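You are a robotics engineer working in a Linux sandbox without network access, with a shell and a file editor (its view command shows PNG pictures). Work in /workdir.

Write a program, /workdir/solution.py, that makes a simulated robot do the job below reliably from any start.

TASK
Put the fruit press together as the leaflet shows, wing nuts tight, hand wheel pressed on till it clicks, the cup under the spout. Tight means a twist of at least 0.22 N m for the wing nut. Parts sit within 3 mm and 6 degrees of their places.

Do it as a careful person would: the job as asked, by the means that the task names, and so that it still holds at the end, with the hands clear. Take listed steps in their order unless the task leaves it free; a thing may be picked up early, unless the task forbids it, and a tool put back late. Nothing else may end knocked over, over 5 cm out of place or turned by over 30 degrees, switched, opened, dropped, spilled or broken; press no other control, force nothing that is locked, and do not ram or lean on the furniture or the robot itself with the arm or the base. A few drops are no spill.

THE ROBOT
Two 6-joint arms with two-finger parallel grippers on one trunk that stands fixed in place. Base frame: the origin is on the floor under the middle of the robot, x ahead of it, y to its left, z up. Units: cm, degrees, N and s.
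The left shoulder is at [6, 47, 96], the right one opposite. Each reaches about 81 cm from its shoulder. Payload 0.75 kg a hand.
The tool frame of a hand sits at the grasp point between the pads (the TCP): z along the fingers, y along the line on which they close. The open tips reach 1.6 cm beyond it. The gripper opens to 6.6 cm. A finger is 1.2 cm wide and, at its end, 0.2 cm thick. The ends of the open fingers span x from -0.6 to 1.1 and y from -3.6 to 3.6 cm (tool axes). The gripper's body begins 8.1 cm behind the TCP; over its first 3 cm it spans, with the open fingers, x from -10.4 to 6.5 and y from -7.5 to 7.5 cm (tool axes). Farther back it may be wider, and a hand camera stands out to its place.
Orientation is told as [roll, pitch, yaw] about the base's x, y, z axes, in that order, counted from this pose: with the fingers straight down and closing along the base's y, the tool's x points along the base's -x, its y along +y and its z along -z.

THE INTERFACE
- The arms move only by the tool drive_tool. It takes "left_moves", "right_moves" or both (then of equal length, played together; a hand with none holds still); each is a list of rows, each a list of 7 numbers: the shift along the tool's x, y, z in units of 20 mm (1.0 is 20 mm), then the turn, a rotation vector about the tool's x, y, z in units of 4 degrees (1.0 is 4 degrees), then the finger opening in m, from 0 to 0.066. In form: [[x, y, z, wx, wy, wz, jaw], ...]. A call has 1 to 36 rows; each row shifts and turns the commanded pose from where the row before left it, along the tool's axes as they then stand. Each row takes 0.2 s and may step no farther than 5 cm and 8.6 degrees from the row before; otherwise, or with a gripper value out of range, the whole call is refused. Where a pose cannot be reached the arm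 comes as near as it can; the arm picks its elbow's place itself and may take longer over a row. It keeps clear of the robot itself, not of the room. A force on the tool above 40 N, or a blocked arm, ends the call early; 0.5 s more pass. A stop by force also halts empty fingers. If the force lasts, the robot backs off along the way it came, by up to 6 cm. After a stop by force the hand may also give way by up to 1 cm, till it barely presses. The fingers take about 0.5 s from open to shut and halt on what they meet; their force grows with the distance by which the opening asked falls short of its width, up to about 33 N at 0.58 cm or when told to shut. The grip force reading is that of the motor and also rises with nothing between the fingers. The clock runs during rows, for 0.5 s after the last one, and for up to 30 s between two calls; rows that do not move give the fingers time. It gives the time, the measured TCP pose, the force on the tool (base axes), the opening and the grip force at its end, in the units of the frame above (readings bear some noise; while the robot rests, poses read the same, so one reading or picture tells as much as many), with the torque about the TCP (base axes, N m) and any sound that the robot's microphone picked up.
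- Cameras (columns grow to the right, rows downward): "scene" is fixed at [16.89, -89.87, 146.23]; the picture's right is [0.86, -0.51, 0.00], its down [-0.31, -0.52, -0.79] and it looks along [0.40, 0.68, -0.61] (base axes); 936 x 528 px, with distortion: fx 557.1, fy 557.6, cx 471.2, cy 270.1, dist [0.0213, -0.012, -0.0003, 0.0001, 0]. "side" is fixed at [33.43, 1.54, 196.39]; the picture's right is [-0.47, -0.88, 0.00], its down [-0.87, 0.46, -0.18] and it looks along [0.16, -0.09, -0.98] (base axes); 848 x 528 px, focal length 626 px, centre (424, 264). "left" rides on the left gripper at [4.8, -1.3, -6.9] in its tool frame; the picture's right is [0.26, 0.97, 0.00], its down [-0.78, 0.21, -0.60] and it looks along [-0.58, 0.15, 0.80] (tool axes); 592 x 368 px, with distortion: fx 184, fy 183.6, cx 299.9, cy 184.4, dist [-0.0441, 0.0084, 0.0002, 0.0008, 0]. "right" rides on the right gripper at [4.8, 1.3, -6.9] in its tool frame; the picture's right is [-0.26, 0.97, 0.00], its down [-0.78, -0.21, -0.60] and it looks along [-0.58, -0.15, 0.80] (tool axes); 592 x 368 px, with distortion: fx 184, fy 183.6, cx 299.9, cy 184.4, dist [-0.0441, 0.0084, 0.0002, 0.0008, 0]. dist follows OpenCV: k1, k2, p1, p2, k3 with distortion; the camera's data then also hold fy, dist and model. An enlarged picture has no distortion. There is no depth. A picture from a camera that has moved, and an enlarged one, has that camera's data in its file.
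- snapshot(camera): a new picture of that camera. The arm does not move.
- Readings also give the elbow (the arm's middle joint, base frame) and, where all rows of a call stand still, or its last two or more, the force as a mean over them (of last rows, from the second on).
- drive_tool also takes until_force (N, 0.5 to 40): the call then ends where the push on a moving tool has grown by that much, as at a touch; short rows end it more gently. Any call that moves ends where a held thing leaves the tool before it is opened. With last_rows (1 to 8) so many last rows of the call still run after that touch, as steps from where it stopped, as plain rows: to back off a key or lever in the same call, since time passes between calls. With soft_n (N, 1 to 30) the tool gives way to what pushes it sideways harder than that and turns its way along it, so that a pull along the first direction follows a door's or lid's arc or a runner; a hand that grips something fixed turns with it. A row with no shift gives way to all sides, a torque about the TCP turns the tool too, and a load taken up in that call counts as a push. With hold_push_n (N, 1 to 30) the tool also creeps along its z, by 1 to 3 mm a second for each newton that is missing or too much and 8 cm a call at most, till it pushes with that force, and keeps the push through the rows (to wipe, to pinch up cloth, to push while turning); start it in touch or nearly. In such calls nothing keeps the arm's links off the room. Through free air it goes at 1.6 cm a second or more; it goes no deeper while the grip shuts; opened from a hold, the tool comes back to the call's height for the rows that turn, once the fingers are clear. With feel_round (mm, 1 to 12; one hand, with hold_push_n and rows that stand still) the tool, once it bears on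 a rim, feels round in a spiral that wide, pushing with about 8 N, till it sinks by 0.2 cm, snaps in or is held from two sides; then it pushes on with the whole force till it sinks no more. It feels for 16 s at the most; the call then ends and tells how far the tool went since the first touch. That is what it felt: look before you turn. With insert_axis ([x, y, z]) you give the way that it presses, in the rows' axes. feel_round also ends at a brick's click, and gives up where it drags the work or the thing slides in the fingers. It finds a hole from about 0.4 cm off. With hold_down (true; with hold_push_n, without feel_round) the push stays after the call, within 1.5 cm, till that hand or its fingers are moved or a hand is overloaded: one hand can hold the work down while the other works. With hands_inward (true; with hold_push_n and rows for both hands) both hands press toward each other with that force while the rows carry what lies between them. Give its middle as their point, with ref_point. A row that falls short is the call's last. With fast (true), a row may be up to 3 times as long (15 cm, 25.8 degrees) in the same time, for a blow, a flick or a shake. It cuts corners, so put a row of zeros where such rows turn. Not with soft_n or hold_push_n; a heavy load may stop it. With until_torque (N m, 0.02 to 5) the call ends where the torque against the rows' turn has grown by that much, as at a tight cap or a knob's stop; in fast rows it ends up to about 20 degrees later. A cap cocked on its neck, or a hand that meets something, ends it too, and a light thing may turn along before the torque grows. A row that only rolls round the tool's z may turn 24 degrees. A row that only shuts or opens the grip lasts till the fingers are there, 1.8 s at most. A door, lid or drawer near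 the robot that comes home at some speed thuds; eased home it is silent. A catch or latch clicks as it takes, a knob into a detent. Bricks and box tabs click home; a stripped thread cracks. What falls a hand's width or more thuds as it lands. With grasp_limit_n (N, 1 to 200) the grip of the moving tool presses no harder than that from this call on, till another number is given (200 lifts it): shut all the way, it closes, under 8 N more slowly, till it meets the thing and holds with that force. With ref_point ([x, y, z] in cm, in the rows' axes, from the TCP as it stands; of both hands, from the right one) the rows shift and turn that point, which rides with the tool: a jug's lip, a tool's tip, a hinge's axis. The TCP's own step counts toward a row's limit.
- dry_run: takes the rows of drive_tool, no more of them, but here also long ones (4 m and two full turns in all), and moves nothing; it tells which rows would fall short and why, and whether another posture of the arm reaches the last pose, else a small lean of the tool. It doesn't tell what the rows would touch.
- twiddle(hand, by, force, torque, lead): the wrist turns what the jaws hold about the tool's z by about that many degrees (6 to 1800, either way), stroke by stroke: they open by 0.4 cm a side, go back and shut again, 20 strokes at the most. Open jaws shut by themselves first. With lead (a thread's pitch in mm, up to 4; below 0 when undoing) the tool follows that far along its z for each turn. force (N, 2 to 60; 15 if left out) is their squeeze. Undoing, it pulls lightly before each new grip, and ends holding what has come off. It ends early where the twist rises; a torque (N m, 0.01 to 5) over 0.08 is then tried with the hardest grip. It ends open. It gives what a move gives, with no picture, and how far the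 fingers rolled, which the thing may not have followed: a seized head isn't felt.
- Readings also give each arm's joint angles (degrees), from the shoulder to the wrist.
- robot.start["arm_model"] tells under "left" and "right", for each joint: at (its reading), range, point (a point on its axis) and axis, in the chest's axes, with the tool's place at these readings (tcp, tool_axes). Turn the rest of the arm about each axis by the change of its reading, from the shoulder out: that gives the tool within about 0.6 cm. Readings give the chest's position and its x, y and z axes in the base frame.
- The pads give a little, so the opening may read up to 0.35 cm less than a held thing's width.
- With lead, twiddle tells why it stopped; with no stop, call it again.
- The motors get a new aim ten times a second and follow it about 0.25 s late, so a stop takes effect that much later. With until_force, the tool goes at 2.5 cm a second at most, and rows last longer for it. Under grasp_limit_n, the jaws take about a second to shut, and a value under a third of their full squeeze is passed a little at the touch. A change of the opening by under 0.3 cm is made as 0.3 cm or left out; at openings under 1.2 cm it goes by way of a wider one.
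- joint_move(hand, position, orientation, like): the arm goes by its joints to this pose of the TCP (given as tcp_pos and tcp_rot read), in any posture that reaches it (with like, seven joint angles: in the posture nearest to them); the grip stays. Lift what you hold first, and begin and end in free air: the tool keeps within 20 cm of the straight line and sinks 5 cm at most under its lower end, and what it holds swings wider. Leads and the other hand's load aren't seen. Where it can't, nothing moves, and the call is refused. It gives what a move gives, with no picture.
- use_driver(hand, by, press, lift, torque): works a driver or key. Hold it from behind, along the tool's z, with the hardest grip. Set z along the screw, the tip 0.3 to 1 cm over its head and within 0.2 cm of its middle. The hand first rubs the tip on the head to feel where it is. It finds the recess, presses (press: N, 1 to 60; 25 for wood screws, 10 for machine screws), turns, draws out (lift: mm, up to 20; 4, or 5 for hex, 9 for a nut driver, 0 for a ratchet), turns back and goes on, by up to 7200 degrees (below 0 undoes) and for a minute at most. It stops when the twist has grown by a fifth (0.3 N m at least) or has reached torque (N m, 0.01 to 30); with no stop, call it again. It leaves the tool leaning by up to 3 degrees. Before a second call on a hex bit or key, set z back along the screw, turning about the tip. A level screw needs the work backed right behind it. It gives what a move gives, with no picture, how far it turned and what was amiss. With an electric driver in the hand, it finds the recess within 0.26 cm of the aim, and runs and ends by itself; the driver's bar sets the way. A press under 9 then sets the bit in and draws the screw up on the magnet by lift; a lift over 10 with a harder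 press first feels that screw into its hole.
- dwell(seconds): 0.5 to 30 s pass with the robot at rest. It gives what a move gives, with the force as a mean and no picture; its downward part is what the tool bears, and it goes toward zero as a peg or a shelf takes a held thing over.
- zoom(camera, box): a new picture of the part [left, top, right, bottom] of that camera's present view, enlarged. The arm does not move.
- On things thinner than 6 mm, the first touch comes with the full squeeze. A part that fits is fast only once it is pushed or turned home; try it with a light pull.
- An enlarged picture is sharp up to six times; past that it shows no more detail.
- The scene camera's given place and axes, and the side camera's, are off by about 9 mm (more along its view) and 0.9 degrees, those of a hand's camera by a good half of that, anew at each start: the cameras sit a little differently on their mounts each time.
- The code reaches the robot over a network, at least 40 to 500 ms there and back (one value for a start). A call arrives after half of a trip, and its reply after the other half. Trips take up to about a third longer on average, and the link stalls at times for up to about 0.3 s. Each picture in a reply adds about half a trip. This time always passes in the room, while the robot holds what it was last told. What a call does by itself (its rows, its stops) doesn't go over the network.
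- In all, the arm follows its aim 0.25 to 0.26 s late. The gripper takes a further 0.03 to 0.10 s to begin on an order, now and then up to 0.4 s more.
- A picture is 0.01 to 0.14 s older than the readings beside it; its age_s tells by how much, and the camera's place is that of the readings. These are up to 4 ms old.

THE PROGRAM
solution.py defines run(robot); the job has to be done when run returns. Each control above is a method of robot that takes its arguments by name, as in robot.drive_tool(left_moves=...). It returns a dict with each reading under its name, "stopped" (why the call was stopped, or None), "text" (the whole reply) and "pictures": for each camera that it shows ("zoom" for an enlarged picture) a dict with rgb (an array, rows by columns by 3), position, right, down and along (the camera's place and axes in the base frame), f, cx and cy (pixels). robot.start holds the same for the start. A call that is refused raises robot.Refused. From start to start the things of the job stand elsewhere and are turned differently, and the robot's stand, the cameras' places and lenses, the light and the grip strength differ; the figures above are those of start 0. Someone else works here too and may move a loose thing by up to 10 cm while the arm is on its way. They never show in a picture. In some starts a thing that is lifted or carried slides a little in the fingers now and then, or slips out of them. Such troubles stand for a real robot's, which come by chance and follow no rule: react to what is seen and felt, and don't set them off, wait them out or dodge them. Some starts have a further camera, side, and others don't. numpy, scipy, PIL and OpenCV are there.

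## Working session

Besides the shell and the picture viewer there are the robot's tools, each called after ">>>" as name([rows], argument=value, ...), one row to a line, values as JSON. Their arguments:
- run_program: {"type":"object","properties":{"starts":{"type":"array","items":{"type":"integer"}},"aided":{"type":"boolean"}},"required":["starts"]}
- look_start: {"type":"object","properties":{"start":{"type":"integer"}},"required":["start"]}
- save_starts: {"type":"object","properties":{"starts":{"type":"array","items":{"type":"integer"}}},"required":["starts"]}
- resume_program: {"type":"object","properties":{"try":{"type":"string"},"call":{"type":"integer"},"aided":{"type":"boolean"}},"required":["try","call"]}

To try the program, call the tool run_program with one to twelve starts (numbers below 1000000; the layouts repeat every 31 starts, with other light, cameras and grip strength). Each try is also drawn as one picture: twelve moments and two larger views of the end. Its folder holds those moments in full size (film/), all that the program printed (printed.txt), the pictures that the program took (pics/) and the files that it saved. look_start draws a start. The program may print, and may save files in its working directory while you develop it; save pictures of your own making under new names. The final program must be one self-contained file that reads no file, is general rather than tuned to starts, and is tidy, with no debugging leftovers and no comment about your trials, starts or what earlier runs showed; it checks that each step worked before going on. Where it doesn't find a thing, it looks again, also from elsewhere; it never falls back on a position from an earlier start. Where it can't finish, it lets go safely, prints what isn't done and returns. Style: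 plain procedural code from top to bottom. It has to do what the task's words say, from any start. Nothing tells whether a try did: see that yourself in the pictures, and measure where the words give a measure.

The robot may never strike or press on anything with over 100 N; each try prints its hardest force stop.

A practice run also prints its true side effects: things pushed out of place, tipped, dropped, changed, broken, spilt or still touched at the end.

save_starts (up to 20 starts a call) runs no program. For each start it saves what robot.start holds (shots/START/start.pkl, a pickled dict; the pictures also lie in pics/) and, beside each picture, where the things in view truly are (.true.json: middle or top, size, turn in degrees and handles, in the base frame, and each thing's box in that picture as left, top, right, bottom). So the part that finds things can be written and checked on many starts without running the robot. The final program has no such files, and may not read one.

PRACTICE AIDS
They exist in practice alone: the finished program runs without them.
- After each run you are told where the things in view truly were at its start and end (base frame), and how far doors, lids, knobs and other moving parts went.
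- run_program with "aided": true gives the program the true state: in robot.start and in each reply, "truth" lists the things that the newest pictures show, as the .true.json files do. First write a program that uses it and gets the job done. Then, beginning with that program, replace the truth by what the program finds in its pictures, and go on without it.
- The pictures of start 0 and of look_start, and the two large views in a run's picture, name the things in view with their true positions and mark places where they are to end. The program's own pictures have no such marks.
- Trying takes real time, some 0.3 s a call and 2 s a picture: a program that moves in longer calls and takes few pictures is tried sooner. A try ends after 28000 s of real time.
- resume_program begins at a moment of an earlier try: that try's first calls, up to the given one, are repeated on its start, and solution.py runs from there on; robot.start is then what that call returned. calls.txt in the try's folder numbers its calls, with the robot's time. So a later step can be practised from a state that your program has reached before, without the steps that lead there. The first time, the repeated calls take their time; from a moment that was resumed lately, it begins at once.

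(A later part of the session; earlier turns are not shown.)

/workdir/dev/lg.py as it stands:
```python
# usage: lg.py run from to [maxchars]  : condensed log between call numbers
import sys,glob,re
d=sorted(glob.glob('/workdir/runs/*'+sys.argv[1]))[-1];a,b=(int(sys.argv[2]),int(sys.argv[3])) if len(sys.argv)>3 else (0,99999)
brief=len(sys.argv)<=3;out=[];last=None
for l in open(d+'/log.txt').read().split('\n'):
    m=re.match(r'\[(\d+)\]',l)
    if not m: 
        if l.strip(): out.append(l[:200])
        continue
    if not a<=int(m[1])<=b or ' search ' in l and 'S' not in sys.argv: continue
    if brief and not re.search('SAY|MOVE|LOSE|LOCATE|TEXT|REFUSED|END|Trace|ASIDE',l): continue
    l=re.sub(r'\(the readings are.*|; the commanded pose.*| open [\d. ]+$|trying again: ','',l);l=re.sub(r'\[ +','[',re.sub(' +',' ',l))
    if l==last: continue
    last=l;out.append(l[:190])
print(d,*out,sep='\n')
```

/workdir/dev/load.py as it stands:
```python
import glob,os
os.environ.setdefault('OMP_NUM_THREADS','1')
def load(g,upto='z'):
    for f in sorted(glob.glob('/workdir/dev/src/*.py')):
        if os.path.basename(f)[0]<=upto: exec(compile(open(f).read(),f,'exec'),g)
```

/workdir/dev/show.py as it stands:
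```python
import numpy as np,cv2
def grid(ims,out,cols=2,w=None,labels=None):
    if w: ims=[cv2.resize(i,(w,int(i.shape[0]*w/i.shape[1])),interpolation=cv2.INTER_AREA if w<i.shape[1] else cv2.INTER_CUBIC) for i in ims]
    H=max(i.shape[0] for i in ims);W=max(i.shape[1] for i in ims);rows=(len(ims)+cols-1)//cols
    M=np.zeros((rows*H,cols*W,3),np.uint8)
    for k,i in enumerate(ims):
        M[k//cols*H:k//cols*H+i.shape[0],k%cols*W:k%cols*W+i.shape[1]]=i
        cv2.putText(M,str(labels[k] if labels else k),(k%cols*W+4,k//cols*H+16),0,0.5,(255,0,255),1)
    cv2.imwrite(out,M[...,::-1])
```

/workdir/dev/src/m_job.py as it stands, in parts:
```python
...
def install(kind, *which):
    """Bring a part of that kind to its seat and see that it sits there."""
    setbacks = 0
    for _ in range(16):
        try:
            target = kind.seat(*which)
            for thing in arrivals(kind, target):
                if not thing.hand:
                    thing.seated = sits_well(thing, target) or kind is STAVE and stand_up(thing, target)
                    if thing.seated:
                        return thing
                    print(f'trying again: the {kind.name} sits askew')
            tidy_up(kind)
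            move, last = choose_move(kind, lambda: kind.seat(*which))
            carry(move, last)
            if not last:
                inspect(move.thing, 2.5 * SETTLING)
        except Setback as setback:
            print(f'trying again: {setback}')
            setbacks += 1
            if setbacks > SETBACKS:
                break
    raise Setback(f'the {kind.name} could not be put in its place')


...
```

View /workdir/pics/tmp.jpg

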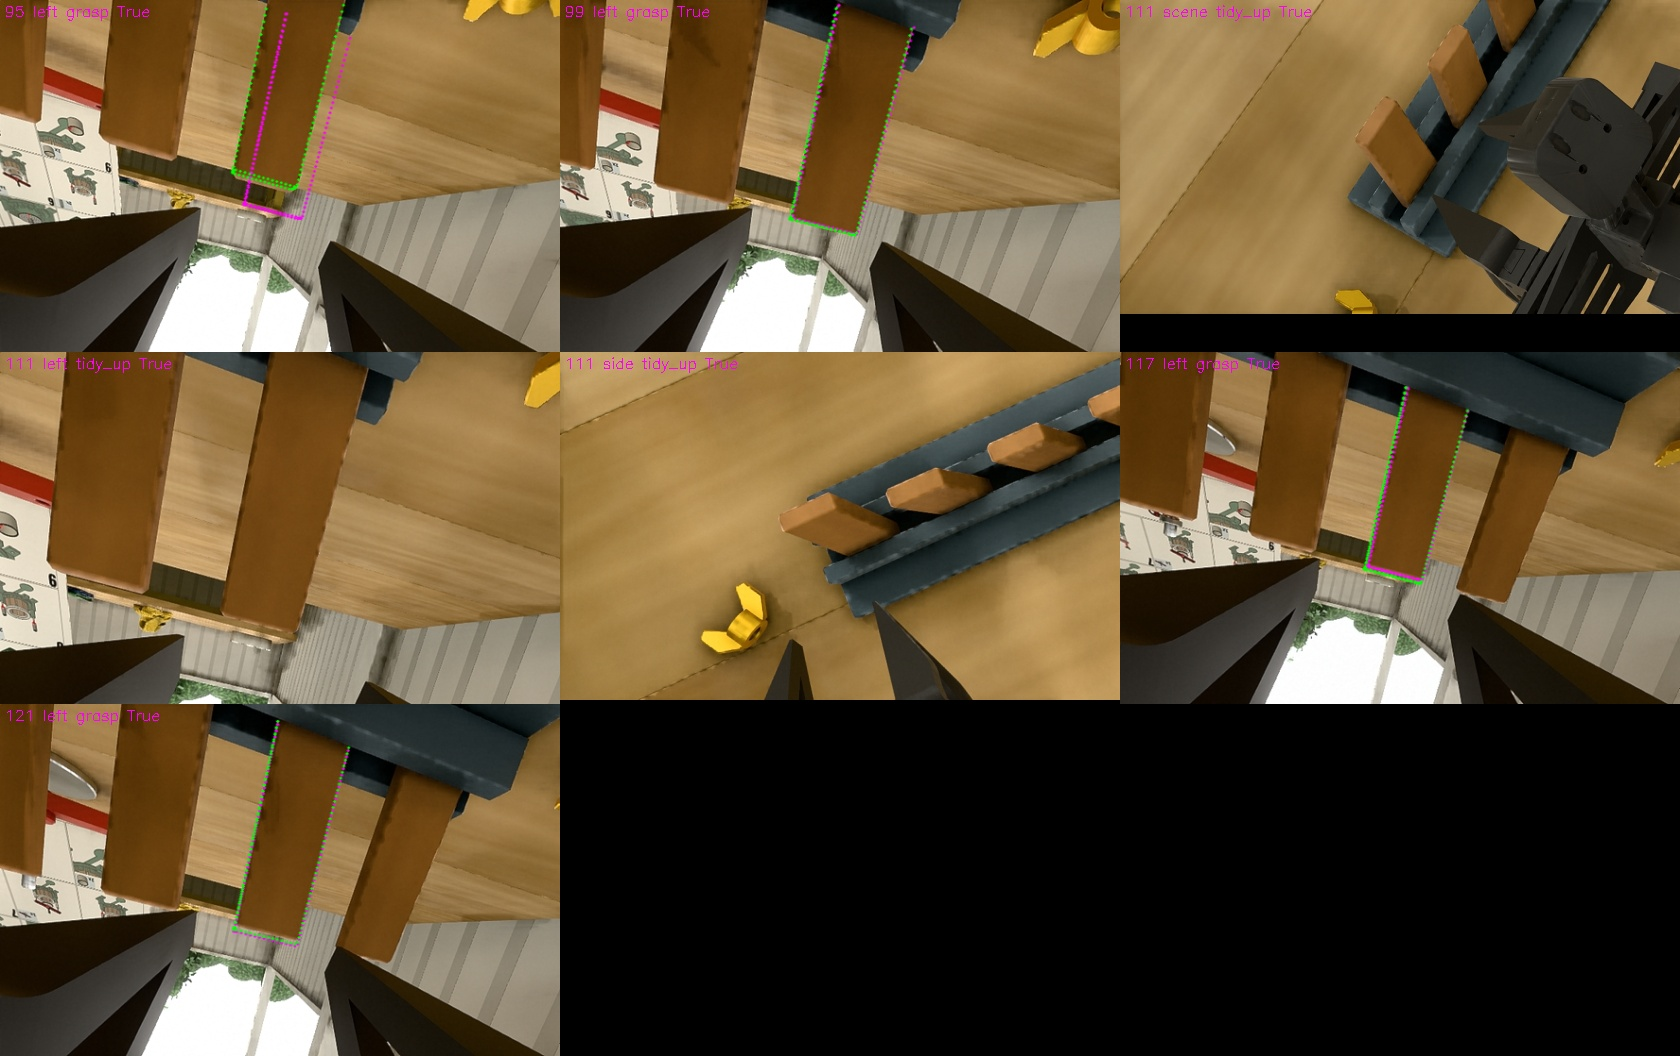

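```bash
cd /workdir/dev; cat src/b_solids.py; cat src/g_search.py
```

```text
# ---------------------------------------------------------------- solid models
# A model is a set of convex solids and upright drums. Its marks are what a camera can see of it: rows
# of point, direction and flank. A mark with a flank lies that far beside a drum's axis, on its outline.

def spaced(a, b, step):
    n = int(np.clip(round(norm(b - a) / step), 2, 25 / step))
    return a + np.outer((np.arange(n) + 0.5) / n, b - a)


def line(a, b, flanks=(0.0, 0.0)):
    a, b = np.array(a, float), np.array(b, float)
    points = spaced(a, b, 0.2)
    return Record(marks=np.c_[points, np.tile(unit(b - a), (len(points), 1)), np.linspace(*flanks, len(points))])


def circle(r, z, x=0.0, y=0.0, flank=0.0):
    a = np.linspace(0, 2 * np.pi, int(10 * np.pi * r), endpoint=False)
    return Record(marks=np.c_[x + r * np.cos(a), y + r * np.sin(a), z + 0 * a, -np.sin(a), np.cos(a), 0 * a, flank + 0 * a])


def loft(low, high, marked=True):
    """The convex solid between two matching polygons of up to six corners."""
    low, high = np.array(low, float), np.array(high, float)
    corners = np.vstack([low, high])
    ahead_low, ahead_high = np.roll(low, -1, 0), np.roll(high, -1, 0)
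    ends = [np.cross(face[1] - face[0], face[2] - face[1]) for face in (low, high)]
    normals = unit(np.vstack([ends, np.cross(ahead_high - low, high - ahead_low)]))
    normals *= np.sign(np.sum(normals * (np.vstack([low[0], high[0], low]) - corners.mean(0)), 1))[:, None]
    edges = list(zip(np.vstack([low, high, low]), np.vstack([ahead_low, ahead_high, high])))
    return Record(planes=np.resize(np.c_[normals, (normals @ corners.T).max(1)], (8, 4)), corners=corners,
                  skin=np.vstack([corners] + [spaced(a, b, 0.7) for a, b in edges]),
                  marks=np.vstack([line(a, b).marks for a, b in edges]) if marked else np.zeros((0, 7)))


def prism(outline, z0, z1, place=np.eye(4), marked=True):
    return loft(*[apply(place, [(x, y, z) for x, y in outline]) for z in (z0, z1)], marked)


def box(x0, x1, y0, y1, z0, z1, place=np.eye(4), marked=True):
    return prism([(x0, y0), (x1, y0), (x1, y1), (x0, y1)], z0, z1, place, marked)


def drum(r, z0, z1, x=0.0, y=0.0, bore=0.0, r_top=None, marked=True):
    """An upright cylinder, cone or tube."""
    r_top = r_top or r
    edges = [circle(r, z0, x, y), circle(r_top, z1, x, y)] + [circle(bore, z, x, y) for z in (z0, z1)]
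    if z1 - z0 > 0.45:
        edges += [line((x, y, z0), (x, y, z1), (side * r, side * r_top)) for side in (1, -1)]
    rings = [circle(max(r, r_top), z, x, y) for z in np.linspace(z0, z1, 2 + int((z1 - z0) / max(r, 0.7)))]
    return Record(drum=[x, y, z0, z1, r, r_top, bore], skin=np.vstack([c.marks[::2, :3] for c in rings]),
                  marks=np.vstack([e.marks for e in edges]) if marked else np.zeros((0, 7)))


def model(*solids, **traits):
    convex = [s for s in solids if hasattr(s, 'planes')]
    m = Record(planes=np.array([s.planes for s in convex]).reshape(-1, 8, 4),
               middles=np.array([s.corners.mean(0) for s in convex]).reshape(-1, 3),
               radii=np.array([norm(s.corners - s.corners.mean(0)).max() for s in convex]),
               drums=np.array([s.drum for s in solids if hasattr(s, 'drum')]).reshape(-1, 7),
               skin=np.vstack([s.skin for s in solids if hasattr(s, 'skin')]), **traits)
    marks = np.vstack([s.marks for s in solids])
    marks = marks[(distance(m, marks[:, :3]) > -0.03) | (marks[:, 6] != 0)]
    m.marks = marks[np.random.default_rng(0).permutation(len(marks))]
    m.low, m.high = m.skin.min(0), m.skin.max(0)
    m.middle = (m.low + m.high) / 2
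    m.radius = norm(m.skin - m.middle).max()
    return m


def distance(m, points):
    """Signed distance from points (in the model's frame) to the model."""
    d = np.full(len(points), np.inf)
    if len(m.planes):
        d = (m.planes[:, :, :3] @ points.T - m.planes[:, :, 3:]).max(1).min(0)
    if len(m.drums):
        x, y, z0, z1, r0, r1, bore = m.drums.T[:, :, None]
        r = np.hypot(points[:, 0] - x, points[:, 1] - y)
        side = np.maximum(r - np.maximum(r0, r1), np.where(bore > 0, bore - r, -np.inf))
        end = np.maximum(z0 - points[:, 2], points[:, 2] - z1)
        both = np.hypot(np.maximum(side, 0), np.maximum(end, 0)) + np.minimum(np.maximum(side, end), 0)
        d = np.minimum(d, both.min(0))
    return d


def scenery(shapes):
    """A list of (model, pose), made ready for many tests of clearance."""
    return Record(shapes=shapes, into=inverse(np.array([T for _, T in shapes])),
                  middles=np.array([m.middle for m, _ in shapes]), halves=np.array([m.high - m.middle for m, _ in shapes]))


def clearance(shapes, others, enough, too_little=0.0):
    """The least distance from a list of (model, pose) to a scenery, exact between the two bounds."""
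    least = enough
    for a, A in shapes:
        T = others.into @ A
        R, half = T[:, :3, :3], a.high - a.middle
        offset = R @ a.middle + T[:, :3, 3] - others.middles
        apart = np.maximum(np.abs(offset) - np.abs(R) @ half - others.halves,
                           np.abs(offset[:, None] @ R)[:, 0] - (others.halves[:, None] @ np.abs(R))[:, 0] - half).max(1)
        for k in np.nonzero(apart < max(least, 0))[0]:
            b = others.shapes[k][0]
            for m, points in ((b, apply(T[k], a.skin)), (a, apply(inverse(T[k]), b.skin))):
                inside = np.abs(points - m.middle) < m.high - m.middle + max(least, 0)
                points = points[inside[:, 0] & inside[:, 1] & inside[:, 2]]
                if len(points):
                    least = min(least, distance(m, points).min())
            if least < too_little:
                return least
    return least


def blocks(m, eye, points):
    """Which lines of sight from eye to points (in the model's frame) the model cuts."""
    length = norm(points - eye)
    rays = (points - eye) / length[:, None]
    hidden = np.zeros(len(points), bool)
    if len(m.planes):
        to = m.middles - eye
        i, j = np.nonzero(np.sum(to ** 2, 1) - (rays @ to.T) ** 2 < m.radii ** 2)
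        slope = np.einsum('nkc,nc->nk', m.planes[j, :, :3], rays[i])
        t = (m.planes[:, :, 3] - m.planes[:, :, :3] @ eye)[j] / np.where(np.abs(slope) < 1e-9, 1e-9, slope)
        enter = np.maximum(np.where(slope <= -1e-9, t, -np.inf).max(1), 0)
        leave = np.minimum(np.where(slope > -1e-9, t, np.inf).min(1), length[i])
        hidden[i[leave - enter > 0.04]] = True
    if len(m.drums):
        x, y, z0, z1, r0, r1, bore = m.drums.T[:, :, None]
        flat = rays[:, 0] ** 2 + rays[:, 1] ** 2 + 1e-12
        nearest = ((x - eye[0]) * rays[:, 0] + (y - eye[1]) * rays[:, 1]) / flat
        miss = (x - eye[0]) ** 2 + (y - eye[1]) ** 2 - nearest ** 2 * flat
        rise = np.where(np.abs(rays[:, 2]) < 1e-9, 1e-9, rays[:, 2])
        t0, t1 = (z0 - eye[2]) / rise, (z1 - eye[2]) / rise
        enter, leave = np.maximum(np.minimum(t0, t1), 0), np.minimum(np.maximum(t0, t1), length)
        inside = []
        for r in (np.minimum(r0, r1) - 0.01, bore):
            half = np.sqrt(np.maximum(r ** 2 - miss, 0) / flat)
            inside.append(np.maximum(np.minimum(leave, nearest + half) - np.maximum(enter, nearest - half), 0))
        hidden |= (inside[0] - inside[1] > 0.04).any(0)
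    return hidden


def hidden_by(shapes, eye, points):
    hidden = np.zeros(len(points), bool)
    rays = unit(points - eye)
    for m, T in shapes:
        near = ~hidden & (norm(np.cross(apply(T, m.middle) - eye, rays)) < m.radius)
        if near.any():
            hidden[near] = blocks(m, apply(inverse(T), eye), apply(inverse(T), points[near]))
    return hidden


def seen_from(marks, eye):
    """Where the marks lie for an eye (or an array of eyes) in the model's frame."""
    points, along, flank = marks[:, :3], marks[:, 3:6], marks[:, 6:]
    back = eye[..., None, :] - points
    back = back - along * np.sum(back * along, -1, keepdims=True)
    near = np.minimum(np.abs(flank) / np.maximum(norm(back), 1e-6)[..., None], 1)
    back = unit(back)
    return points + np.abs(flank) * near * back + flank * np.sqrt(1 - near ** 2) * np.cross(along, back)


# ---------------------------------------------------------------- finding things on the table

TABLE_COLOUR = [5.0, 0.28, 0.33]
COLOURS = {'green': ([-1.1, -0.9, -0.15], [0.6, 0.3, 0.2]), 'slate': ([-1.0, -0.5, -0.5], [0.4, 0.15, 0.15]),
           'red': ([-0.3, 1.0, -0.25], [0.5, 0.4, 0.2]), 'brass': ([-0.4, 0.0, 0.7], [0.6, 0.2, 0.3]),
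           'oak': ([-0.6, 0.3, 0.36], [0.4, 0.15, 0.25]), 'pale': ([0.35, -0.27, -0.32], [0.4, 0.1, 0.1]),
           'enamel': ([-0.2, -0.25, -0.3], [0.6, 0.1, 0.12])}
WORK_AREA = np.array([[22.0, -70.0], [92.0, 72.0]])
CELL = 6


def open_sight(view, height):
    """Where, on a coarse grid of the picture, the camera sees down to that height, and the points it sees there."""
    C, lens = place(view.camera, view.stance), view.lens
    uv = np.stack(np.meshgrid(*[np.arange(0, n, CELL, dtype=float) for n in lens.size]), -1)
    xy = (uv - lens.centre) / lens.f
    for _ in range(3):
        xy += (uv - project(lens, np.dstack([xy, np.ones(xy.shape[:2])]))) / lens.f
    rays = np.dstack([xy, np.ones(xy.shape[:2])]) @ C[:3, :3].T
    points = C[:3, 3] + rays * (height - C[2, 3]) / np.minimum(rays[..., 2:], -1e-3)
    sight = np.all((points[..., :2] > WORK_AREA[0] - 10) & (points[..., :2] < WORK_AREA[1] + 10), -1)
    sight[sight] = ~hidden_by(screens(view.camera, view.stance), C[:3, 3], points[sight])
    return sight, points


def likeness(view, colour, level):
    """How near each pixel comes to the colour, which is told against that of the table."""
    if 'table' not in view.maps:
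        sight, points = open_sight(view, TABLE)
        sight &= (np.abs(points[..., 0] - 58) < 20) & (np.abs(points[..., 1]) < 55)
        view.maps['table'] = np.median(view.image[::CELL, ::CELL][sight], 0) if sight.sum() > 150 else TABLE_COLOUR
    if (colour, level) not in view.maps:
        mean, spread = np.array(COLOURS[colour], np.float32)
        view.maps[colour, level] = cv2.pyrDown(likeness(view, colour, level - 1)) if level else np.exp(
            -0.5 * np.sum(((view.image - np.float32(view.maps['table']) - mean) / spread) ** 2, -1))
    return view.maps[colour, level]


def evidence(kind, tries, views, sights, blur, marks):
    """How well the kind's colour and edges show at each of the poses tried, over all views that see it."""
    total, weight = np.zeros(len(tries)), np.full(len(tries), 0.6)
    for view, sight in zip(views, sights):
        T = inverse(place(view.camera, view.stance)) @ tries
        k = np.nonzero(sample(cv2.dilate(sight, np.ones((9, 9))), project(view.lens, T[None, :, :3, 3]) / CELL)[0])[0]
        if not len(k):
            continue
        R, t = np.swapaxes(T[k, :3, :3], 1, 2), T[k, None, :3, 3]
        level = int(np.clip(np.log2(blur * view.lens.f[0] / max(np.median(t[..., 2]), 5)), 0, 4))
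        uv, halo = project(view.lens, kind.spots @ R + t), project(view.lens, kind.halo @ R + t)
        seen, like = sample(sight, uv / CELL), likeness(view, kind.colour, level)
        score = np.mean(seen * (sample(like, uv / 2 ** level) - sample(like, halo / 2 ** level).mean(1, keepdims=True)), 1)
        if marks:
            points = seen_from(kind.marks[:marks], -np.einsum('kij,kj->ki', R, t[:, 0])) @ R + t
            uv = project(view.lens, points)
            along = unit(project(view.lens, points + 0.05 * kind.marks[:marks, 3:6] @ R) - uv)
            score += 2 * seen.mean(1) * grain_match(view, level, uv, along).mean(1)
        total[k] += score
        weight[k] += seen.mean(1)
    for thing in world.things:
        if thing.kind is kind:
            total[distance(kind, apply(inverse(place(thing)), tries[:, :3, :3] @ kind.middle + tries[:, :3, 3])) < 0.9] = 0
    return total / weight


def laid(kind, states):
    """Poses on the table, or in a rack, for rows of x, y, yaw and the number of the way to lie."""
    places = pose(turns(2, states[:, 2]), np.c_[states[:, :2], np.full(len(states), TABLE)])
    poses = places @ np.array(kind.rests)[states[:, 3].astype(int)]
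    for rack in shapes_of(world.things) if kind is STAVE else []:
        x, y, _ = apply(inverse(rack[1]), places[:, :3, 3]).T
        racked = (np.abs(x) < 12) & (np.abs(y) < 3.4) & (states[:, 3] == 0) & (rack[0] is RACK)
        poses[racked] = rack[1] @ pose(turns(0, -3 * y[racked]), np.outer(x[racked], X) + Z * RACK_FLOOR)
    return poses


def search(kind, views, area=WORK_AREA, ways=(0,)):
    """The likeliest poses of the kind within the area, best first, each with its score."""
    height = TABLE + max(apply(kind.rests[0], kind.spots)[:, 2].mean() - 1, 0.1)
    sights = [open_sight(view, height)[0].astype(np.float32) for view in views]
    n = int(np.clip(np.prod(area[1] - area[0]) * 2, 4000, 20000))
    states = np.c_[world.random.uniform(*area, (n, 2)), world.random.uniform(-kind.swing, kind.swing, n), world.random.choice(ways, n)]
    scores = evidence(kind, laid(kind, states), views, sights, 0.7, 0)
    for keep, blur, turn in ((40, 1.0, 1), (24, 0.7, 0.4), (16, 0.5, 0.15), (10, 0.3, 0.08), (6, 0.15, 0.04), (6, 0.1, 0.02)):
        states = np.repeat(states[peaks(states, scores, keep)], 50, 0)
        change = world.random.normal(size=(len(states), 3)) * [blur, blur, turn * kind.swing * min(4 / kind.radius, 1) ** 0.5]
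        change *= world.random.uniform(0, 1.3, (len(states), 1))
        change[::50] = 0
        states[:, :3] += change
        scores = evidence(kind, laid(kind, states), views, sights, blur, 100 if kind.radius < 10 else 250)
    best = peaks(states, scores, 3, 3.5)
    return list(zip(laid(kind, states[best]), scores[best]))


def peaks(states, scores, count, apart=1.5):
    scores, best = scores.copy(), []
    while len(best) < count and scores.max() > -np.inf:
        best.append(scores.argmax())
        scores[(norm(states[:, :2] - states[best[-1], :2]) < apart) & (states[:, 3] == states[best[-1], 3])] = -np.inf
    return best
```

```bash
cd /workdir/dev; python lg.py 052_start136 0 47 S | grep -i "search sleeve\|misfit.*sleeve" | cut -c1-170; python lg.py 052_start124 0 52 S | grep -i "search nut\|misfit.*nut" | cut -c1-170; ls ../runs/052_start136/ ../runs/052_start136/pics | head -30 | tr '\n' ' '; ls *.py | tr '\n' ' '
```

```text
[42] search sleeve 10 47.3,-19.0,74.0 -169 s1.18|67.4,-9.5,74.0 -103 s0.93 2.9s
[44] search sleeve 2 47.3,-18.9,74.0 -178 s1.53|45.4,-25.0,74.0 -93 s0.32 0.6s
[44] search sleeve 10 67.4,-9.5,74.0 76 s0.88|41.5,42.6,74.0 -13 s0.48 3.0s
[47] search sleeve 3 67.4,-9.6,74.0 -126 s1.46|64.2,-7.6,74.0 -47 s0.19 0.8s
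[47] misfit side sleeve 39 q0.22 s0.2 [0. -0.01 -0. 0. -0. -0.03]
[47] misfit side sleeve 39 q0.24 s0.0 [0. -0. -0. -0. 0. 0.01]
[41] search nut 10 43.2,17.9,74.8 82 s0.69|60.5,-16.2,74.8 -92 s0.54 3.2s
[43] search nut 2 43.5,18.1,74.8 82 s0.89 0.6s
[43] search nut 10 60.6,-16.2,74.8 -90 s0.54|47.1,-52.3,74.8 -168 s0.42 3.2s
[44] search nut 1 61.2,-16.1,74.8 -99 s0.52|60.1,-21.2,74.8 109 s0.27 0.2s
[44] misfit right nut 99 q0.36 s2.7 [-1.64 -3.79 -0. -0.01 -0. 3.83]
[46] search nut 10 41.6,-53.9,74.8 177 s0.49|48.3,-50.0,74.8 -49 s0.39 2.0s
[46] misfit left nut 105 q0.26 s0.3 [-0. -0.02 0.03 -0.02 0. 0.07]
[46] misfit left nut 60 q0.21 s0.4 [0.02 -0.01 0.01 -0.01 -0.01 -0.06]
[48] search nut 10 41.7,-53.9,74.8 179 s0.49|47.1,-52.3,74.8 -169 s0.42 1.7s
[48] misfit left nut 106 q0.27 s0.2 [-0. -0.01 0.02 -0.01 -0. 0.07]
[48] misfit left nut 113 q0.40 s0.5 [0.04 -0. 0.01 -0.01 -0.02 0.08]
[48] misfit left nut 60 q0.19 s0.7 [0.04 -0.02 0.04 -0.02 -0.02 -0.02]
../runs/052_start136/: bad calls.txt ck_47.pkl film film.png log.txt pics printed.txt readings.txt solution.py views.pkl  ../runs/052_start136/pics: 000_left.json 000_left.png 000_right.json 000_right.png 000_scene.json 000_scene.png 000_side.json 000_side.png 006_scene.json 006_scene.png 007_side.json 007_side.png 009_right.json 009_right.png 011_right.json 011_right.png b_patch.py b_solids_old.py bad.py cam.py cfg.py cols.py cover.py dbg.py exp1.py exp10.py exp11.py exp12.py exp13.py exp14.py exp15.py exp16.py exp17.py exp18.py exp2.py exp3.py exp4.py exp5.py exp6.py exp7.py exp8.py exp9.py exp_util.py fitfing.py full.py harness.py jq.py kin.py layouts.py lg.py load.py meas1.py meas2.py meas3.py meas4.py meas5.py mock.py modelfit.py models0.py p1.py p10.py p11.py p12.py p13.py p14.py p15.py p16.py p17.py p2.py p3.py p4.py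 p5.py p6.py p7.py p8.py p9.py patch.py pk.py rv.py sh.py show.py st_jaw.py st_load.py t1.py t_a.py t_arm.py t_f.py t_far.py t_feas.py t_feas2.py t_feas3.py t_l.py t_mf.py t_nut.py t_nutfit.py t_nuthold.py t_nutplan.py t_nutq.py t_nutroll.py t_opt.py t_pick.py t_plan.py t_pock.py t_search.py t_sh.py t_sh2.py t_sh3.py t_tilt.py t_top.py t_why.py tri.py vis0.py why.py 
```

```bash
cd /workdir/dev; cat t_search.py; sed -n 1,200p harness.py | head -120; ls ../runs/052_start124/pics | sed -n 60,90p | tr '\n' ' '; RAW=1 python rv.py 052_start124 1130 1210 4 420
```

```text
from dbg import *
KIND={'oak stave':STAVE,'post sleeve':SLEEVE,'strainer disc':STRAINER,'basket hoop':HOOP,'press yoke':YOKE,'enamel juice cup':CUP}
s=int(sys.argv[1]);V,tr=survey_views(s,*sys.argv[3:]);mode=sys.argv[2]
if mode=='h': V=V[2:]
t0=time.time()
for v in V:
    if v.camera.hand: believe(measure(v.camera.hand.fingers,v))
R=[search(BASE,[v])[0] for v in V];print('base',[(T[:2,3].round(),round(heading(T[:,0])),round(q,2)) for T,q in R],time.time()-t0)
order=np.argsort([-q for T,q in R]);base=new_thing(BASE,R[order[0]][0],[6,6,.02,.1,.1,8]);world.things.append(base)
for i in order:
    f=measure(base,V[i])
    if f:
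        print(i,f.count,round(f.quality,2),round(f.surprise,1),end=' | ')
        if f.quality>0.4: believe(f)
print(place(base)[:3,3],heading(place(base)[:,0]))
for kind in (LEAFLET,FULL_RACK,FULL_RACK,YOKE,WHEEL,HOOP,STRAINER,CUP,NUT,NUT,SLEEVE,SLEEVE):
    t0=time.time();R=search(kind,V);t=new_thing(kind,R[0][0],STANDING);world.things.append(t);Q=[]
    for v in V:
        f=measure(t,v)
        if f and f.count>40:
            Q.append(f.quality)
            if f.quality>0.45: believe(f)
    p=place(t)[:3,3];e=[norm(p[:2]-k['centre'][:2]) for k in tr if KIND[k['name']].name==kind.name or (kind.name=='rack' and 'stave' in k['name'])]
    print(kind.name,p,round(heading(place(t)[:,0])),'err',np.round(min(e),2) if e else '','score',np.array([q for T,q in R]),'Q',np.array(Q),round(time.time()-t0,1))
grid([draw(v,world.things) for v in V],'/tmp/m.png',cols=3,w=592)
# development harness: logging, overlays, checkpoints
from load import load
load(globals())
import pickle,time,os,sys,glob,traceback,builtins
np.set_printoptions(precision=2,suppress=True,linewidth=200)
G=globals();DEV=Record(n=0,pic=0,t0=time.time(),log=None,views=[],save=True,truth={},reply=None)
def log(*a):
    if DEV.log is None: DEV.log=open('log.txt','a')
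    builtins.print(f'[{DEV.n}]',*[np.round(x,2) if isinstance(x,(float,np.floating,np.ndarray)) else x for x in a],file=DEV.log,flush=True)
NAMED={k:v for k,v in G.items() if isinstance(v,Record) and hasattr(v,'planes')}
NAMED['NO_WAY']=NO_WAY
class P_(pickle.Pickler):
    def persistent_id(s,o):
        if isinstance(o,Record):
            for k,v in NAMED.items():
                if o is v: return k
        if isinstance(o,Proxy): return 'robot'
        if isinstance(o,Record) and hasattr(o,'take'): return 'move'
class U_(pickle.Unpickler):
    def persistent_load(s,k): return NAMED.get(k)
    def find_class(s,m,n): return Record if n in('Record','SimpleNamespace') else super().find_class(m,n)
def checkpoint(label,extra=None):
    with open(f'ck_{DEV.n}.pkl','wb') as f: P_(f).dump((vars(world),DEV.n,extra))
    log('== CHECKPOINT',label,f'real {time.time()-DEV.t0:.0f} cpu {time.process_time():.0f} mem {__import__("resource").getrusage(0).ru_maxrss//1000}')
def restore(path,robot=None):
    w,DEV.n,extra=U_(open(path,'rb')).load();vars(world).update(w);world.robot=robot;[vars(a).setdefault('bias',np.zeros(6)) for a in world.arms];return extra
class Proxy:
    def __init__(s,r): s._r=r;s.start=r.start;s.Refused=r.Refused
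    def __getattr__(s,k):
        def f(**a):
            try: r=getattr(s._r,k)(**a)
            except s._r.Refused as e: log('REFUSED',k,str(e)[:200]);raise
            DEV.n+=1;DEV.reply=r
            if 'truth' in r and k in('zoom','snapshot'): DEV.truth=r['truth']
            if k not in('zoom','snapshot'):
                h=a.get('hand') or ('left' if 'left_moves' in a else 'right')
                builtins.print(DEV.n,round(r['t'],1),'<'.join(f.name for f in traceback.extract_stack()[-3:-10:-1] if f.name not in('w','<lambda>','drive','follow','<listcomp>'))[:50],h[0],r[h+'_tcp_pos'],r[h+'_tcp_rot'],'F',r[h+'_ft_force'],r[h+'_ft_torque'],r[h+'_finger_gap'],r['stopped'] or '',file=open('readings.txt','a'))
            head='\n'.join(l for l in r['text'].split('\n') if not l.startswith(('t:','left_','right_','chest','left joints allow','right joints allow','stops so far')))
            if k not in('zoom','snapshot') and (r['stopped'] or head.strip()): log('TEXT',k,r['stopped'],head[:400].replace('\n',' | '))
            return r
        return f
DEV.verbose=False
_mv=make_view
def make_view(camera,picture):
    flush();v=_mv(camera,picture);v.rgb=picture['rgb'];v.n=DEV.n;v.things=[];DEV.views.append(v);return v
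def draw(v,things,scale=1):
    im=v.rgb.copy() if scale==1 else cv2.resize(v.rgb,None,fx=scale,fy=scale,interpolation=cv2.INTER_CUBIC)
    for t in things:
        P,D=visible_marks(t,v.camera,v.lens,v.stance,600)
        uv=project(v.lens,apply(inverse(place(v.camera,v.stance)),P))
        for u in (uv+0.5)*scale-0.5: cv2.circle(im,(int(u[0]*16),int(u[1]*16)),10,(255,0,255),-1,cv2.LINE_AA,4)
    return im
def flush():
    DEV.views.clear()
_measure=measure
def measure(thing,view):
    f=_measure(thing,view)
    if f and DEV.fits: log('  fit',view.camera.name,f'f{view.lens.f[0]:.0f}',thing.kind.name if thing.kind else 'fingers',f.count,f'q{f.quality:.2f} s{f.surprise:.1f}',f.nudge)
    return f
DEV.fits=False
_fit=fit
def fit(thing,view,*a):
    r=_fit(thing,view,*a)
    if DEV.save and hasattr(view,'rgb') and DEV.fits:
        view.things.append(thing);os.makedirs('ov',exist_ok=True)
        cv2.imwrite(f'ov/{view.n}.jpg',draw(view,view.things)[...,::-1],[1,88])
    return r
def gname(g): return f"{round(np.degrees(np.arccos(np.clip(-g.T[2,2],-1,1))))}{'w' if g.width>2.7 else ''}{'^' if g.T[2,0]>0.01 else ''}"
def inventory():
    for t in world.things: log(' ',t.kind.name,place(t)[:3,3],round(heading(place(t)[:,0])),'seated'*t.seated)
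def guarded(f,robot):
    try: f(Proxy(robot))
    except Exception: log(traceback.format_exc());print(traceback.format_exc()[-600:])
    log(f'END real {time.time()-DEV.t0:.0f} cpu {time.process_time():.0f}')
_fb=find_base
def find_base(views):
    with open('views.pkl','wb') as f: P_(f).dump((vars(world),DEV.n,views))
    _fb(views)
_search=search
def search(kind,views,area=WORK_AREA,ways=(0,)):
    t0=time.process_time();R=_search(kind,views,area,ways)
    if kind is not BASE: log(' search',kind.name,len(views),'|'.join(f'{T[0,3]:.1f},{T[1,3]:.1f},{T[2,3]:.1f} {heading(T[:,0]):.0f} s{q:.2f}' for T,q in R[:2]),f'{time.process_time()-t0:.1f}s')
    return R
_fit2=fit
def fit(thing,view,*a):
    r=_fit2(thing,view,*a)
    if r is False and DEV.bad and hasattr(view,'rgb') and thing.kind:
        os.makedirs('bad',exist_ok=True);f=DEV.last;n=f'bad/{view.n}_{view.camera.name}_{thing.kind.name}'
        log('  misfit',view.camera.name,thing.kind.name,f.count,f'q{f.quality:.2f} s{f.surprise:.1f}',f.nudge)
        x,P=world.x,world.P;believe(f);cv2.imwrite(n+'.jpg',draw(view,[thing])[...,::-1],[1,85]);world.x,world.P=x,P
    return r
DEV.bad=True
_measure2=measure
def measure(thing,view):
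    DEV.last=_measure2(thing,view);return DEV.last
051_zoom.png 053_zoom.json 053_zoom.png 054_zoom.json 054_zoom.png 056_zoom.json 056_zoom.png 057_zoom.json 057_zoom.png 064_zoom.json 064_zoom.png 066_zoom.json 066_zoom.png 067_zoom.json 067_zoom.png 068_zoom.json 068_zoom.png 069_scene.json 069_scene.png 070_side.json 070_side.png 071_zoom.json 071_zoom.png 072_zoom.json 072_zoom.png 078_zoom.json 078_zoom.png 083_zoom.json 083_zoom.png 089_zoom.json 089_zoom.png 
```

View /workdir/pics/tmp.jpg

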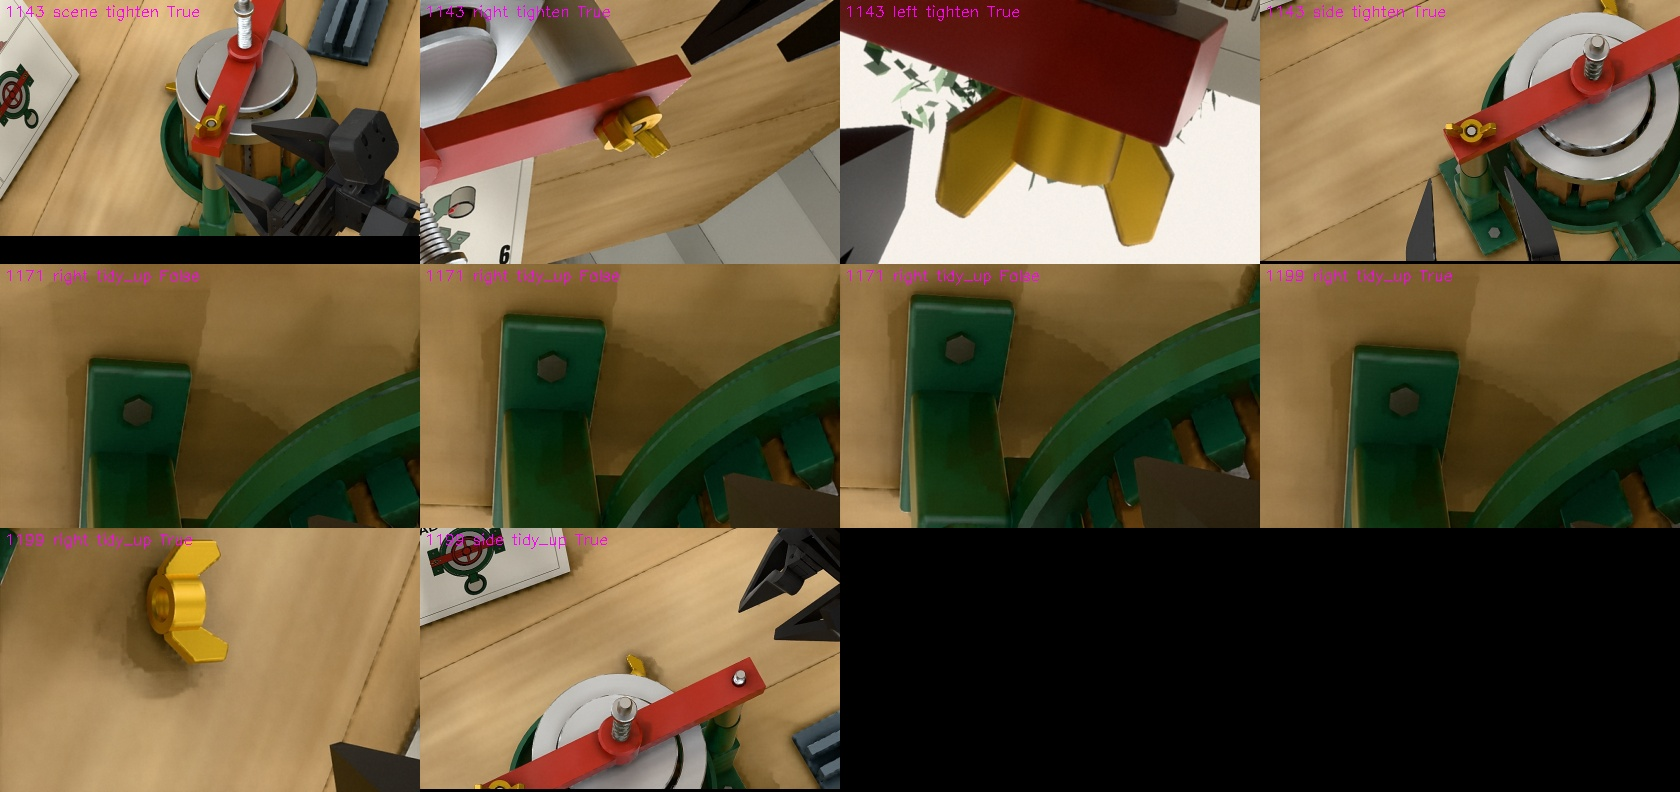

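```bash
cd /workdir/dev; for b in 050 051 052; do echo == $b; grep -h "SAY" ../runs/${b}_*/log.txt | sed 's/.*SAY //; s/trying again: //; s/;.*//' | sort | uniq -c | sort -rn | head -22; done; grep -n "slipped" ../runs/0[45]*/log.txt | cut -c1-120; cat src/l_fasten.py
```

```text
== 050
     17 there is no free way for the arm
     10 the arm met something on its way
      6 the robot refused a move
      6 no arm can bring the nut to its place
      2 the yoke slipped out of the fingers
      2 the wheel did not go in
      2 the nut has shifted
      2 giving up: the yoke could not be put in its place
      2 giving up: a wing nut could not be tightened
      1 the yoke sticks
      1 the nut is not where it was
      1 the cup sits askew
      1 giving up: the wheel could not be put in its place
      1 giving up: the nut could not be put in its place
== 051
     22 the robot refused a move
      9 the stave did not go in
      8 the stave sits askew
      8 the arm met something on its way
      7 no arm can bring the stave to its place
      6 the arm took another posture
      5 no arm can bring the strainer to its place
      5 giving up: the stave could not be put in its place
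      2 the fingers missed the stave
      2 the cup sits askew
      2 giving up: the nut could not be put in its place
      1 the yoke is not where it was
      1 the strainer slipped out of the fingers
      1 the strainer is not where it was
      1 the nut has shifted
      1 the fingers did not get round the stave
      1 giving up: the strainer could not be put in its place
== 052
     21 no arm can bring the stave to its place
     17 the arm met something on its way
     12 there is no place to put down the stave
     10 the stave is not where it was put
     10 the fingers missed the stave
      8 giving up: the stave could not be put in its place
      6 no arm can bring the nut to its place
      4 the fingers did not get round the stave
      3 the nut has shifted
      2 the stave has turned in the fingers
      2 the stave has shifted
      1 the stave sits askew
      1 the stave did not go in
      1 the hoop is not where it was
      1 the fingers did not get round the sleeve
      1 no nut was found
      1 giving up: the strainer could not be put in its place
      1 giving up: the nut could not be put in its place
../runs/047_start30/log.txt:120:[241] SAY trying again: the nut slipped out of the fingers
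../runs/048_start48/log.txt:165:[498] SAY trying again: the stave slipped out of the fingers
../runs/049_start63/log.txt:253:[1016] SAY trying again: the nut slipped out of the fingers
../runs/049_start65/log.txt:255:[736] SAY trying again: the nut slipped out of the fingers
../runs/049_start65/log.txt:324:[853] SAY trying again: the nut slipped out of the fingers
../runs/050_start43/log.txt:92:[138] SAY trying again: the yoke slipped out of the fingers
../runs/050_start45/log.txt:82:[158] SAY trying again: the yoke slipped out of the fingers
../runs/051_start85/log.txt:77:[73] SAY trying again: the strainer slipped out of the fingers


# ---------------------------------------------------------------- wing nuts and hand wheel
# A nut is turned by the level hand, which swings about the post and takes a new grip for each stroke.

PILOT, PITCH, NUT_TRAVEL, WING_HEIGHT = 0.13, 0.125, 0.92, 1.7
ENOUGH_TWIST, SLIPPING_TWIST, FIRST_TURN = 0.42, 0.2, 66


def post_top(side):
    return place(world.base) @ at(0, side * POST_Y, POST_TOP)


def level_tool(side, azimuth, height):
    """The tool that reaches past the post from that side, its pads that high over the post's top."""
    R = turns(2, azimuth + 180) @ turns(1, 90)
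    return post_top(side) @ pose(R, Z * height - R @ [PAD_X_OFFSET, 0, -0.4])


def azimuth_of(arm):
    return heading(place(world.base)[:3, :3].T @ -tool_pose(arm)[:3, 2]) % 360


def swing_range(arm, side):
    """The least and the greatest azimuth from which the level hand can work at the post."""
    others = scenery(shapes_of([t for t in world.things if t.kind is not NUT and not t.hand]) + room())
    middle, ends = heading(apply(inverse(post_top(side)), arm.shoulder)) % 360, []
    for sign in (-1, 1):
        reach, q = 0, NEUTRAL
        while reach < 66:
            q = joints_for(arm, level_tool(side, middle + sign * (reach + 2), 0.85), q)
            if strain(arm, q) == np.inf or room_left(arm, q, 5.2, others) < TIGHT:
                break
            reach += 2
        ends.append(middle + sign * reach)
    return ends


def nut_arm(side):
    return max(world.arms, key=lambda arm: np.ptp(swing_range(arm, side)) + side * arm.shoulder[1] / 4)


def nut_seat(side=1):
    return seat(at(0, side * POST_Y, POST_TOP - PILOT), ROUND, PILOT, grips=NUT.square_grips, finish=lambda move: start_thread(move, side),
                swings=[about_post(side, share * FIRST_TURN) for share in (1 / 3, 2 / 3, 1)])


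def about_post(side, turn):
    """The motion that screws a nut that far down the post."""
    return post_top(side) @ at(yaw=-turn) @ inverse(post_top(side))


def start_thread(move, side):
    """Turn the held nut on the post's tip, pressing lightly; a pull tells whether the thread has taken."""
    arm = move.arm
    arc = [shifted(about_post(side, turn) @ tool_pose(arm), -0.4 * Z) for turn in np.linspace(0, FIRST_TURN, 24)]
    glide(arm, *arc)
    down = tool_pose(arm)
    glide(arm, shifted(down, Z * 0.9))
    if tool_pose(arm)[2, 3] - down[2, 3] < 0.35:
        move.put.spot.homes = about_post(side, FIRST_TURN) @ np.array(move.put.spot.homes)
        return True
    glide(arm, *[shifted(T, Z * 1.3) for T in arc[::-1]])
    return False


def swing(arm, side, azimuth, height, jaw, **options):
    """Swing the level hand about the post, or about the nut where it has hold of it; tells the twist that the arm then reads."""
    start, postures = azimuth_of(arm), [true_joints(arm)]
    drawn = gap(level_tool(side, start, height), tool_pose(arm))[:3] * [1, 1, 0] * (0.2 < arm.opening < 4)
    for share in easing(int(abs(azimuth - start) / 7.2) + 3):
        postures.append(joints_for(arm, shifted(level_tool(side, start + (azimuth - start) * share, height), drawn), postures[-1]))
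    arm.jaw = jaw
    reply = drive(arm, aims_for(arm, postures[1:]), jaw == 0, **options)
    if reply['stopped']:
        return np.inf if 'torque' in reply['stopped'] else np.nan
    return reply[arm.name + '_ft_torque'][2]


def tighten(arm, nut, side):
    """Run the nut down stroke by stroke until the twist has grown well over that of the idle swing."""
    low, high = swing_range(arm, side)
    steps, slips, misses = np.linspace(high, low, 2 + int((high - low) / 22))[1:], 0, 0
    depth = post_top(side)[2, 3] - place(nut)[2, 3]
    park(other_arm(arm))
    set_jaws(arm, 5.2, may_stop=True, grasp_limit_n=200)
    tool = level_tool(side, (low + high) / 2, WING_HEIGHT - depth)
    near(arm, tool, -4.5 * tool[:3, 2], NEUTRAL)
    glide(arm, shifted(tool, -4.5 * tool[:3, 2]), tool)
    swing(arm, side, high, WING_HEIGHT - depth, 5.2)
    idle = [[swing(arm, side, azimuth, WING_HEIGHT - depth, 5.2)] for azimuth in steps]
    for _ in range(48):
        level = WING_HEIGHT - depth
        swing(arm, side, high, level, 5.2)
        learn(arm, 0.5 * gap(tool_pose(arm), level_tool(side, high, level)), apply(post_top(side), Z * level))
        if shut(arm, 22)['stopped']:
            shut(arm, 22)
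        by_tips, misses = arm.opening > 3.1, misses + (arm.opening < 0.1)
        for azimuth, readings in zip(steps, idle):
            reading = swing(arm, side, azimuth, level, 0, grasp_limit_n=200 if by_tips else 22, until_torque=0.7)
            twist = reading - np.median(readings)
            if not twist < (SLIPPING_TWIST if by_tips else ENOUGH_TWIST):
                break
            readings.append(reading)
        slips += by_tips and twist > SLIPPING_TWIST
        tight = twist > ENOUGH_TWIST or slips > 3
        depth = NUT_TRAVEL if tight else min(depth + PITCH * (0.5 if high - low > 112 else 0.25), NUT_TRAVEL)
        reseat(nut, post_top(side) @ at(z=-depth, yaw=azimuth_of(arm) + 90 * (arm.opening > 3.1)), [0.05, 0.05, 0.25, 1, 1, 15])
        if tight:
            rest(arm)
        set_jaws(arm, 5.2, may_stop=True, grasp_limit_n=200)
        if tight or misses > 2:
            break
    run_back(arm, -4.5 * tool_pose(arm)[:3, 2])
    inspect(nut, [0, 0, 0.3, 0, 0, 20])
    if not tight or post_top(side)[2, 3] - place(nut)[2, 3] < NUT_TRAVEL - 0.25:
        raise Setback('the wing nut is still loose')


def wheel_seat():
    yoke = next((thing for thing in world.things if thing.kind is YOKE and thing.seated), None)
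    return seat(at(z=PIN_FOOT + YOKE_HOME * (not yoke)), WHEEL.alike, PIN_TOP - PIN_FOOT, anchor=yoke, finish=press_home)


def press_home(move):
    """Push the held wheel down, harder and harder until it clicks, righting any tilt and sideways push on the way."""
    arm, hub = move.arm, place(move.thing)[:3, 3]
    reply = rest(arm)
    start, upright = arm.aim, tool_pose(arm)
    for force in np.minimum(np.arange(4, 46, 2.5), 36):
        surplus = (reply[arm.name + '_ft_force'] - Z * force) * [0.5, 0.5, 0.9]
        tilt = gap(tool_pose(arm), upright) * [0, 0, 0, 1, 1, 1]
        aim = arm.aim + bracing(arm, arm.q, surplus, hub - upright[:3, 3]) + correction(arm, tilt, hub)
        reply = drive(arm, np.linspace(arm.aim, aim, 4)[[1, 2, 3, 3]], True)
        clicked = 'snap' in reply['text'] or 'click' in reply['text']
        if clicked or reply['stopped']:
            break
    drive(arm, np.linspace(arm.aim, start, 7), True)
    return clicked
```

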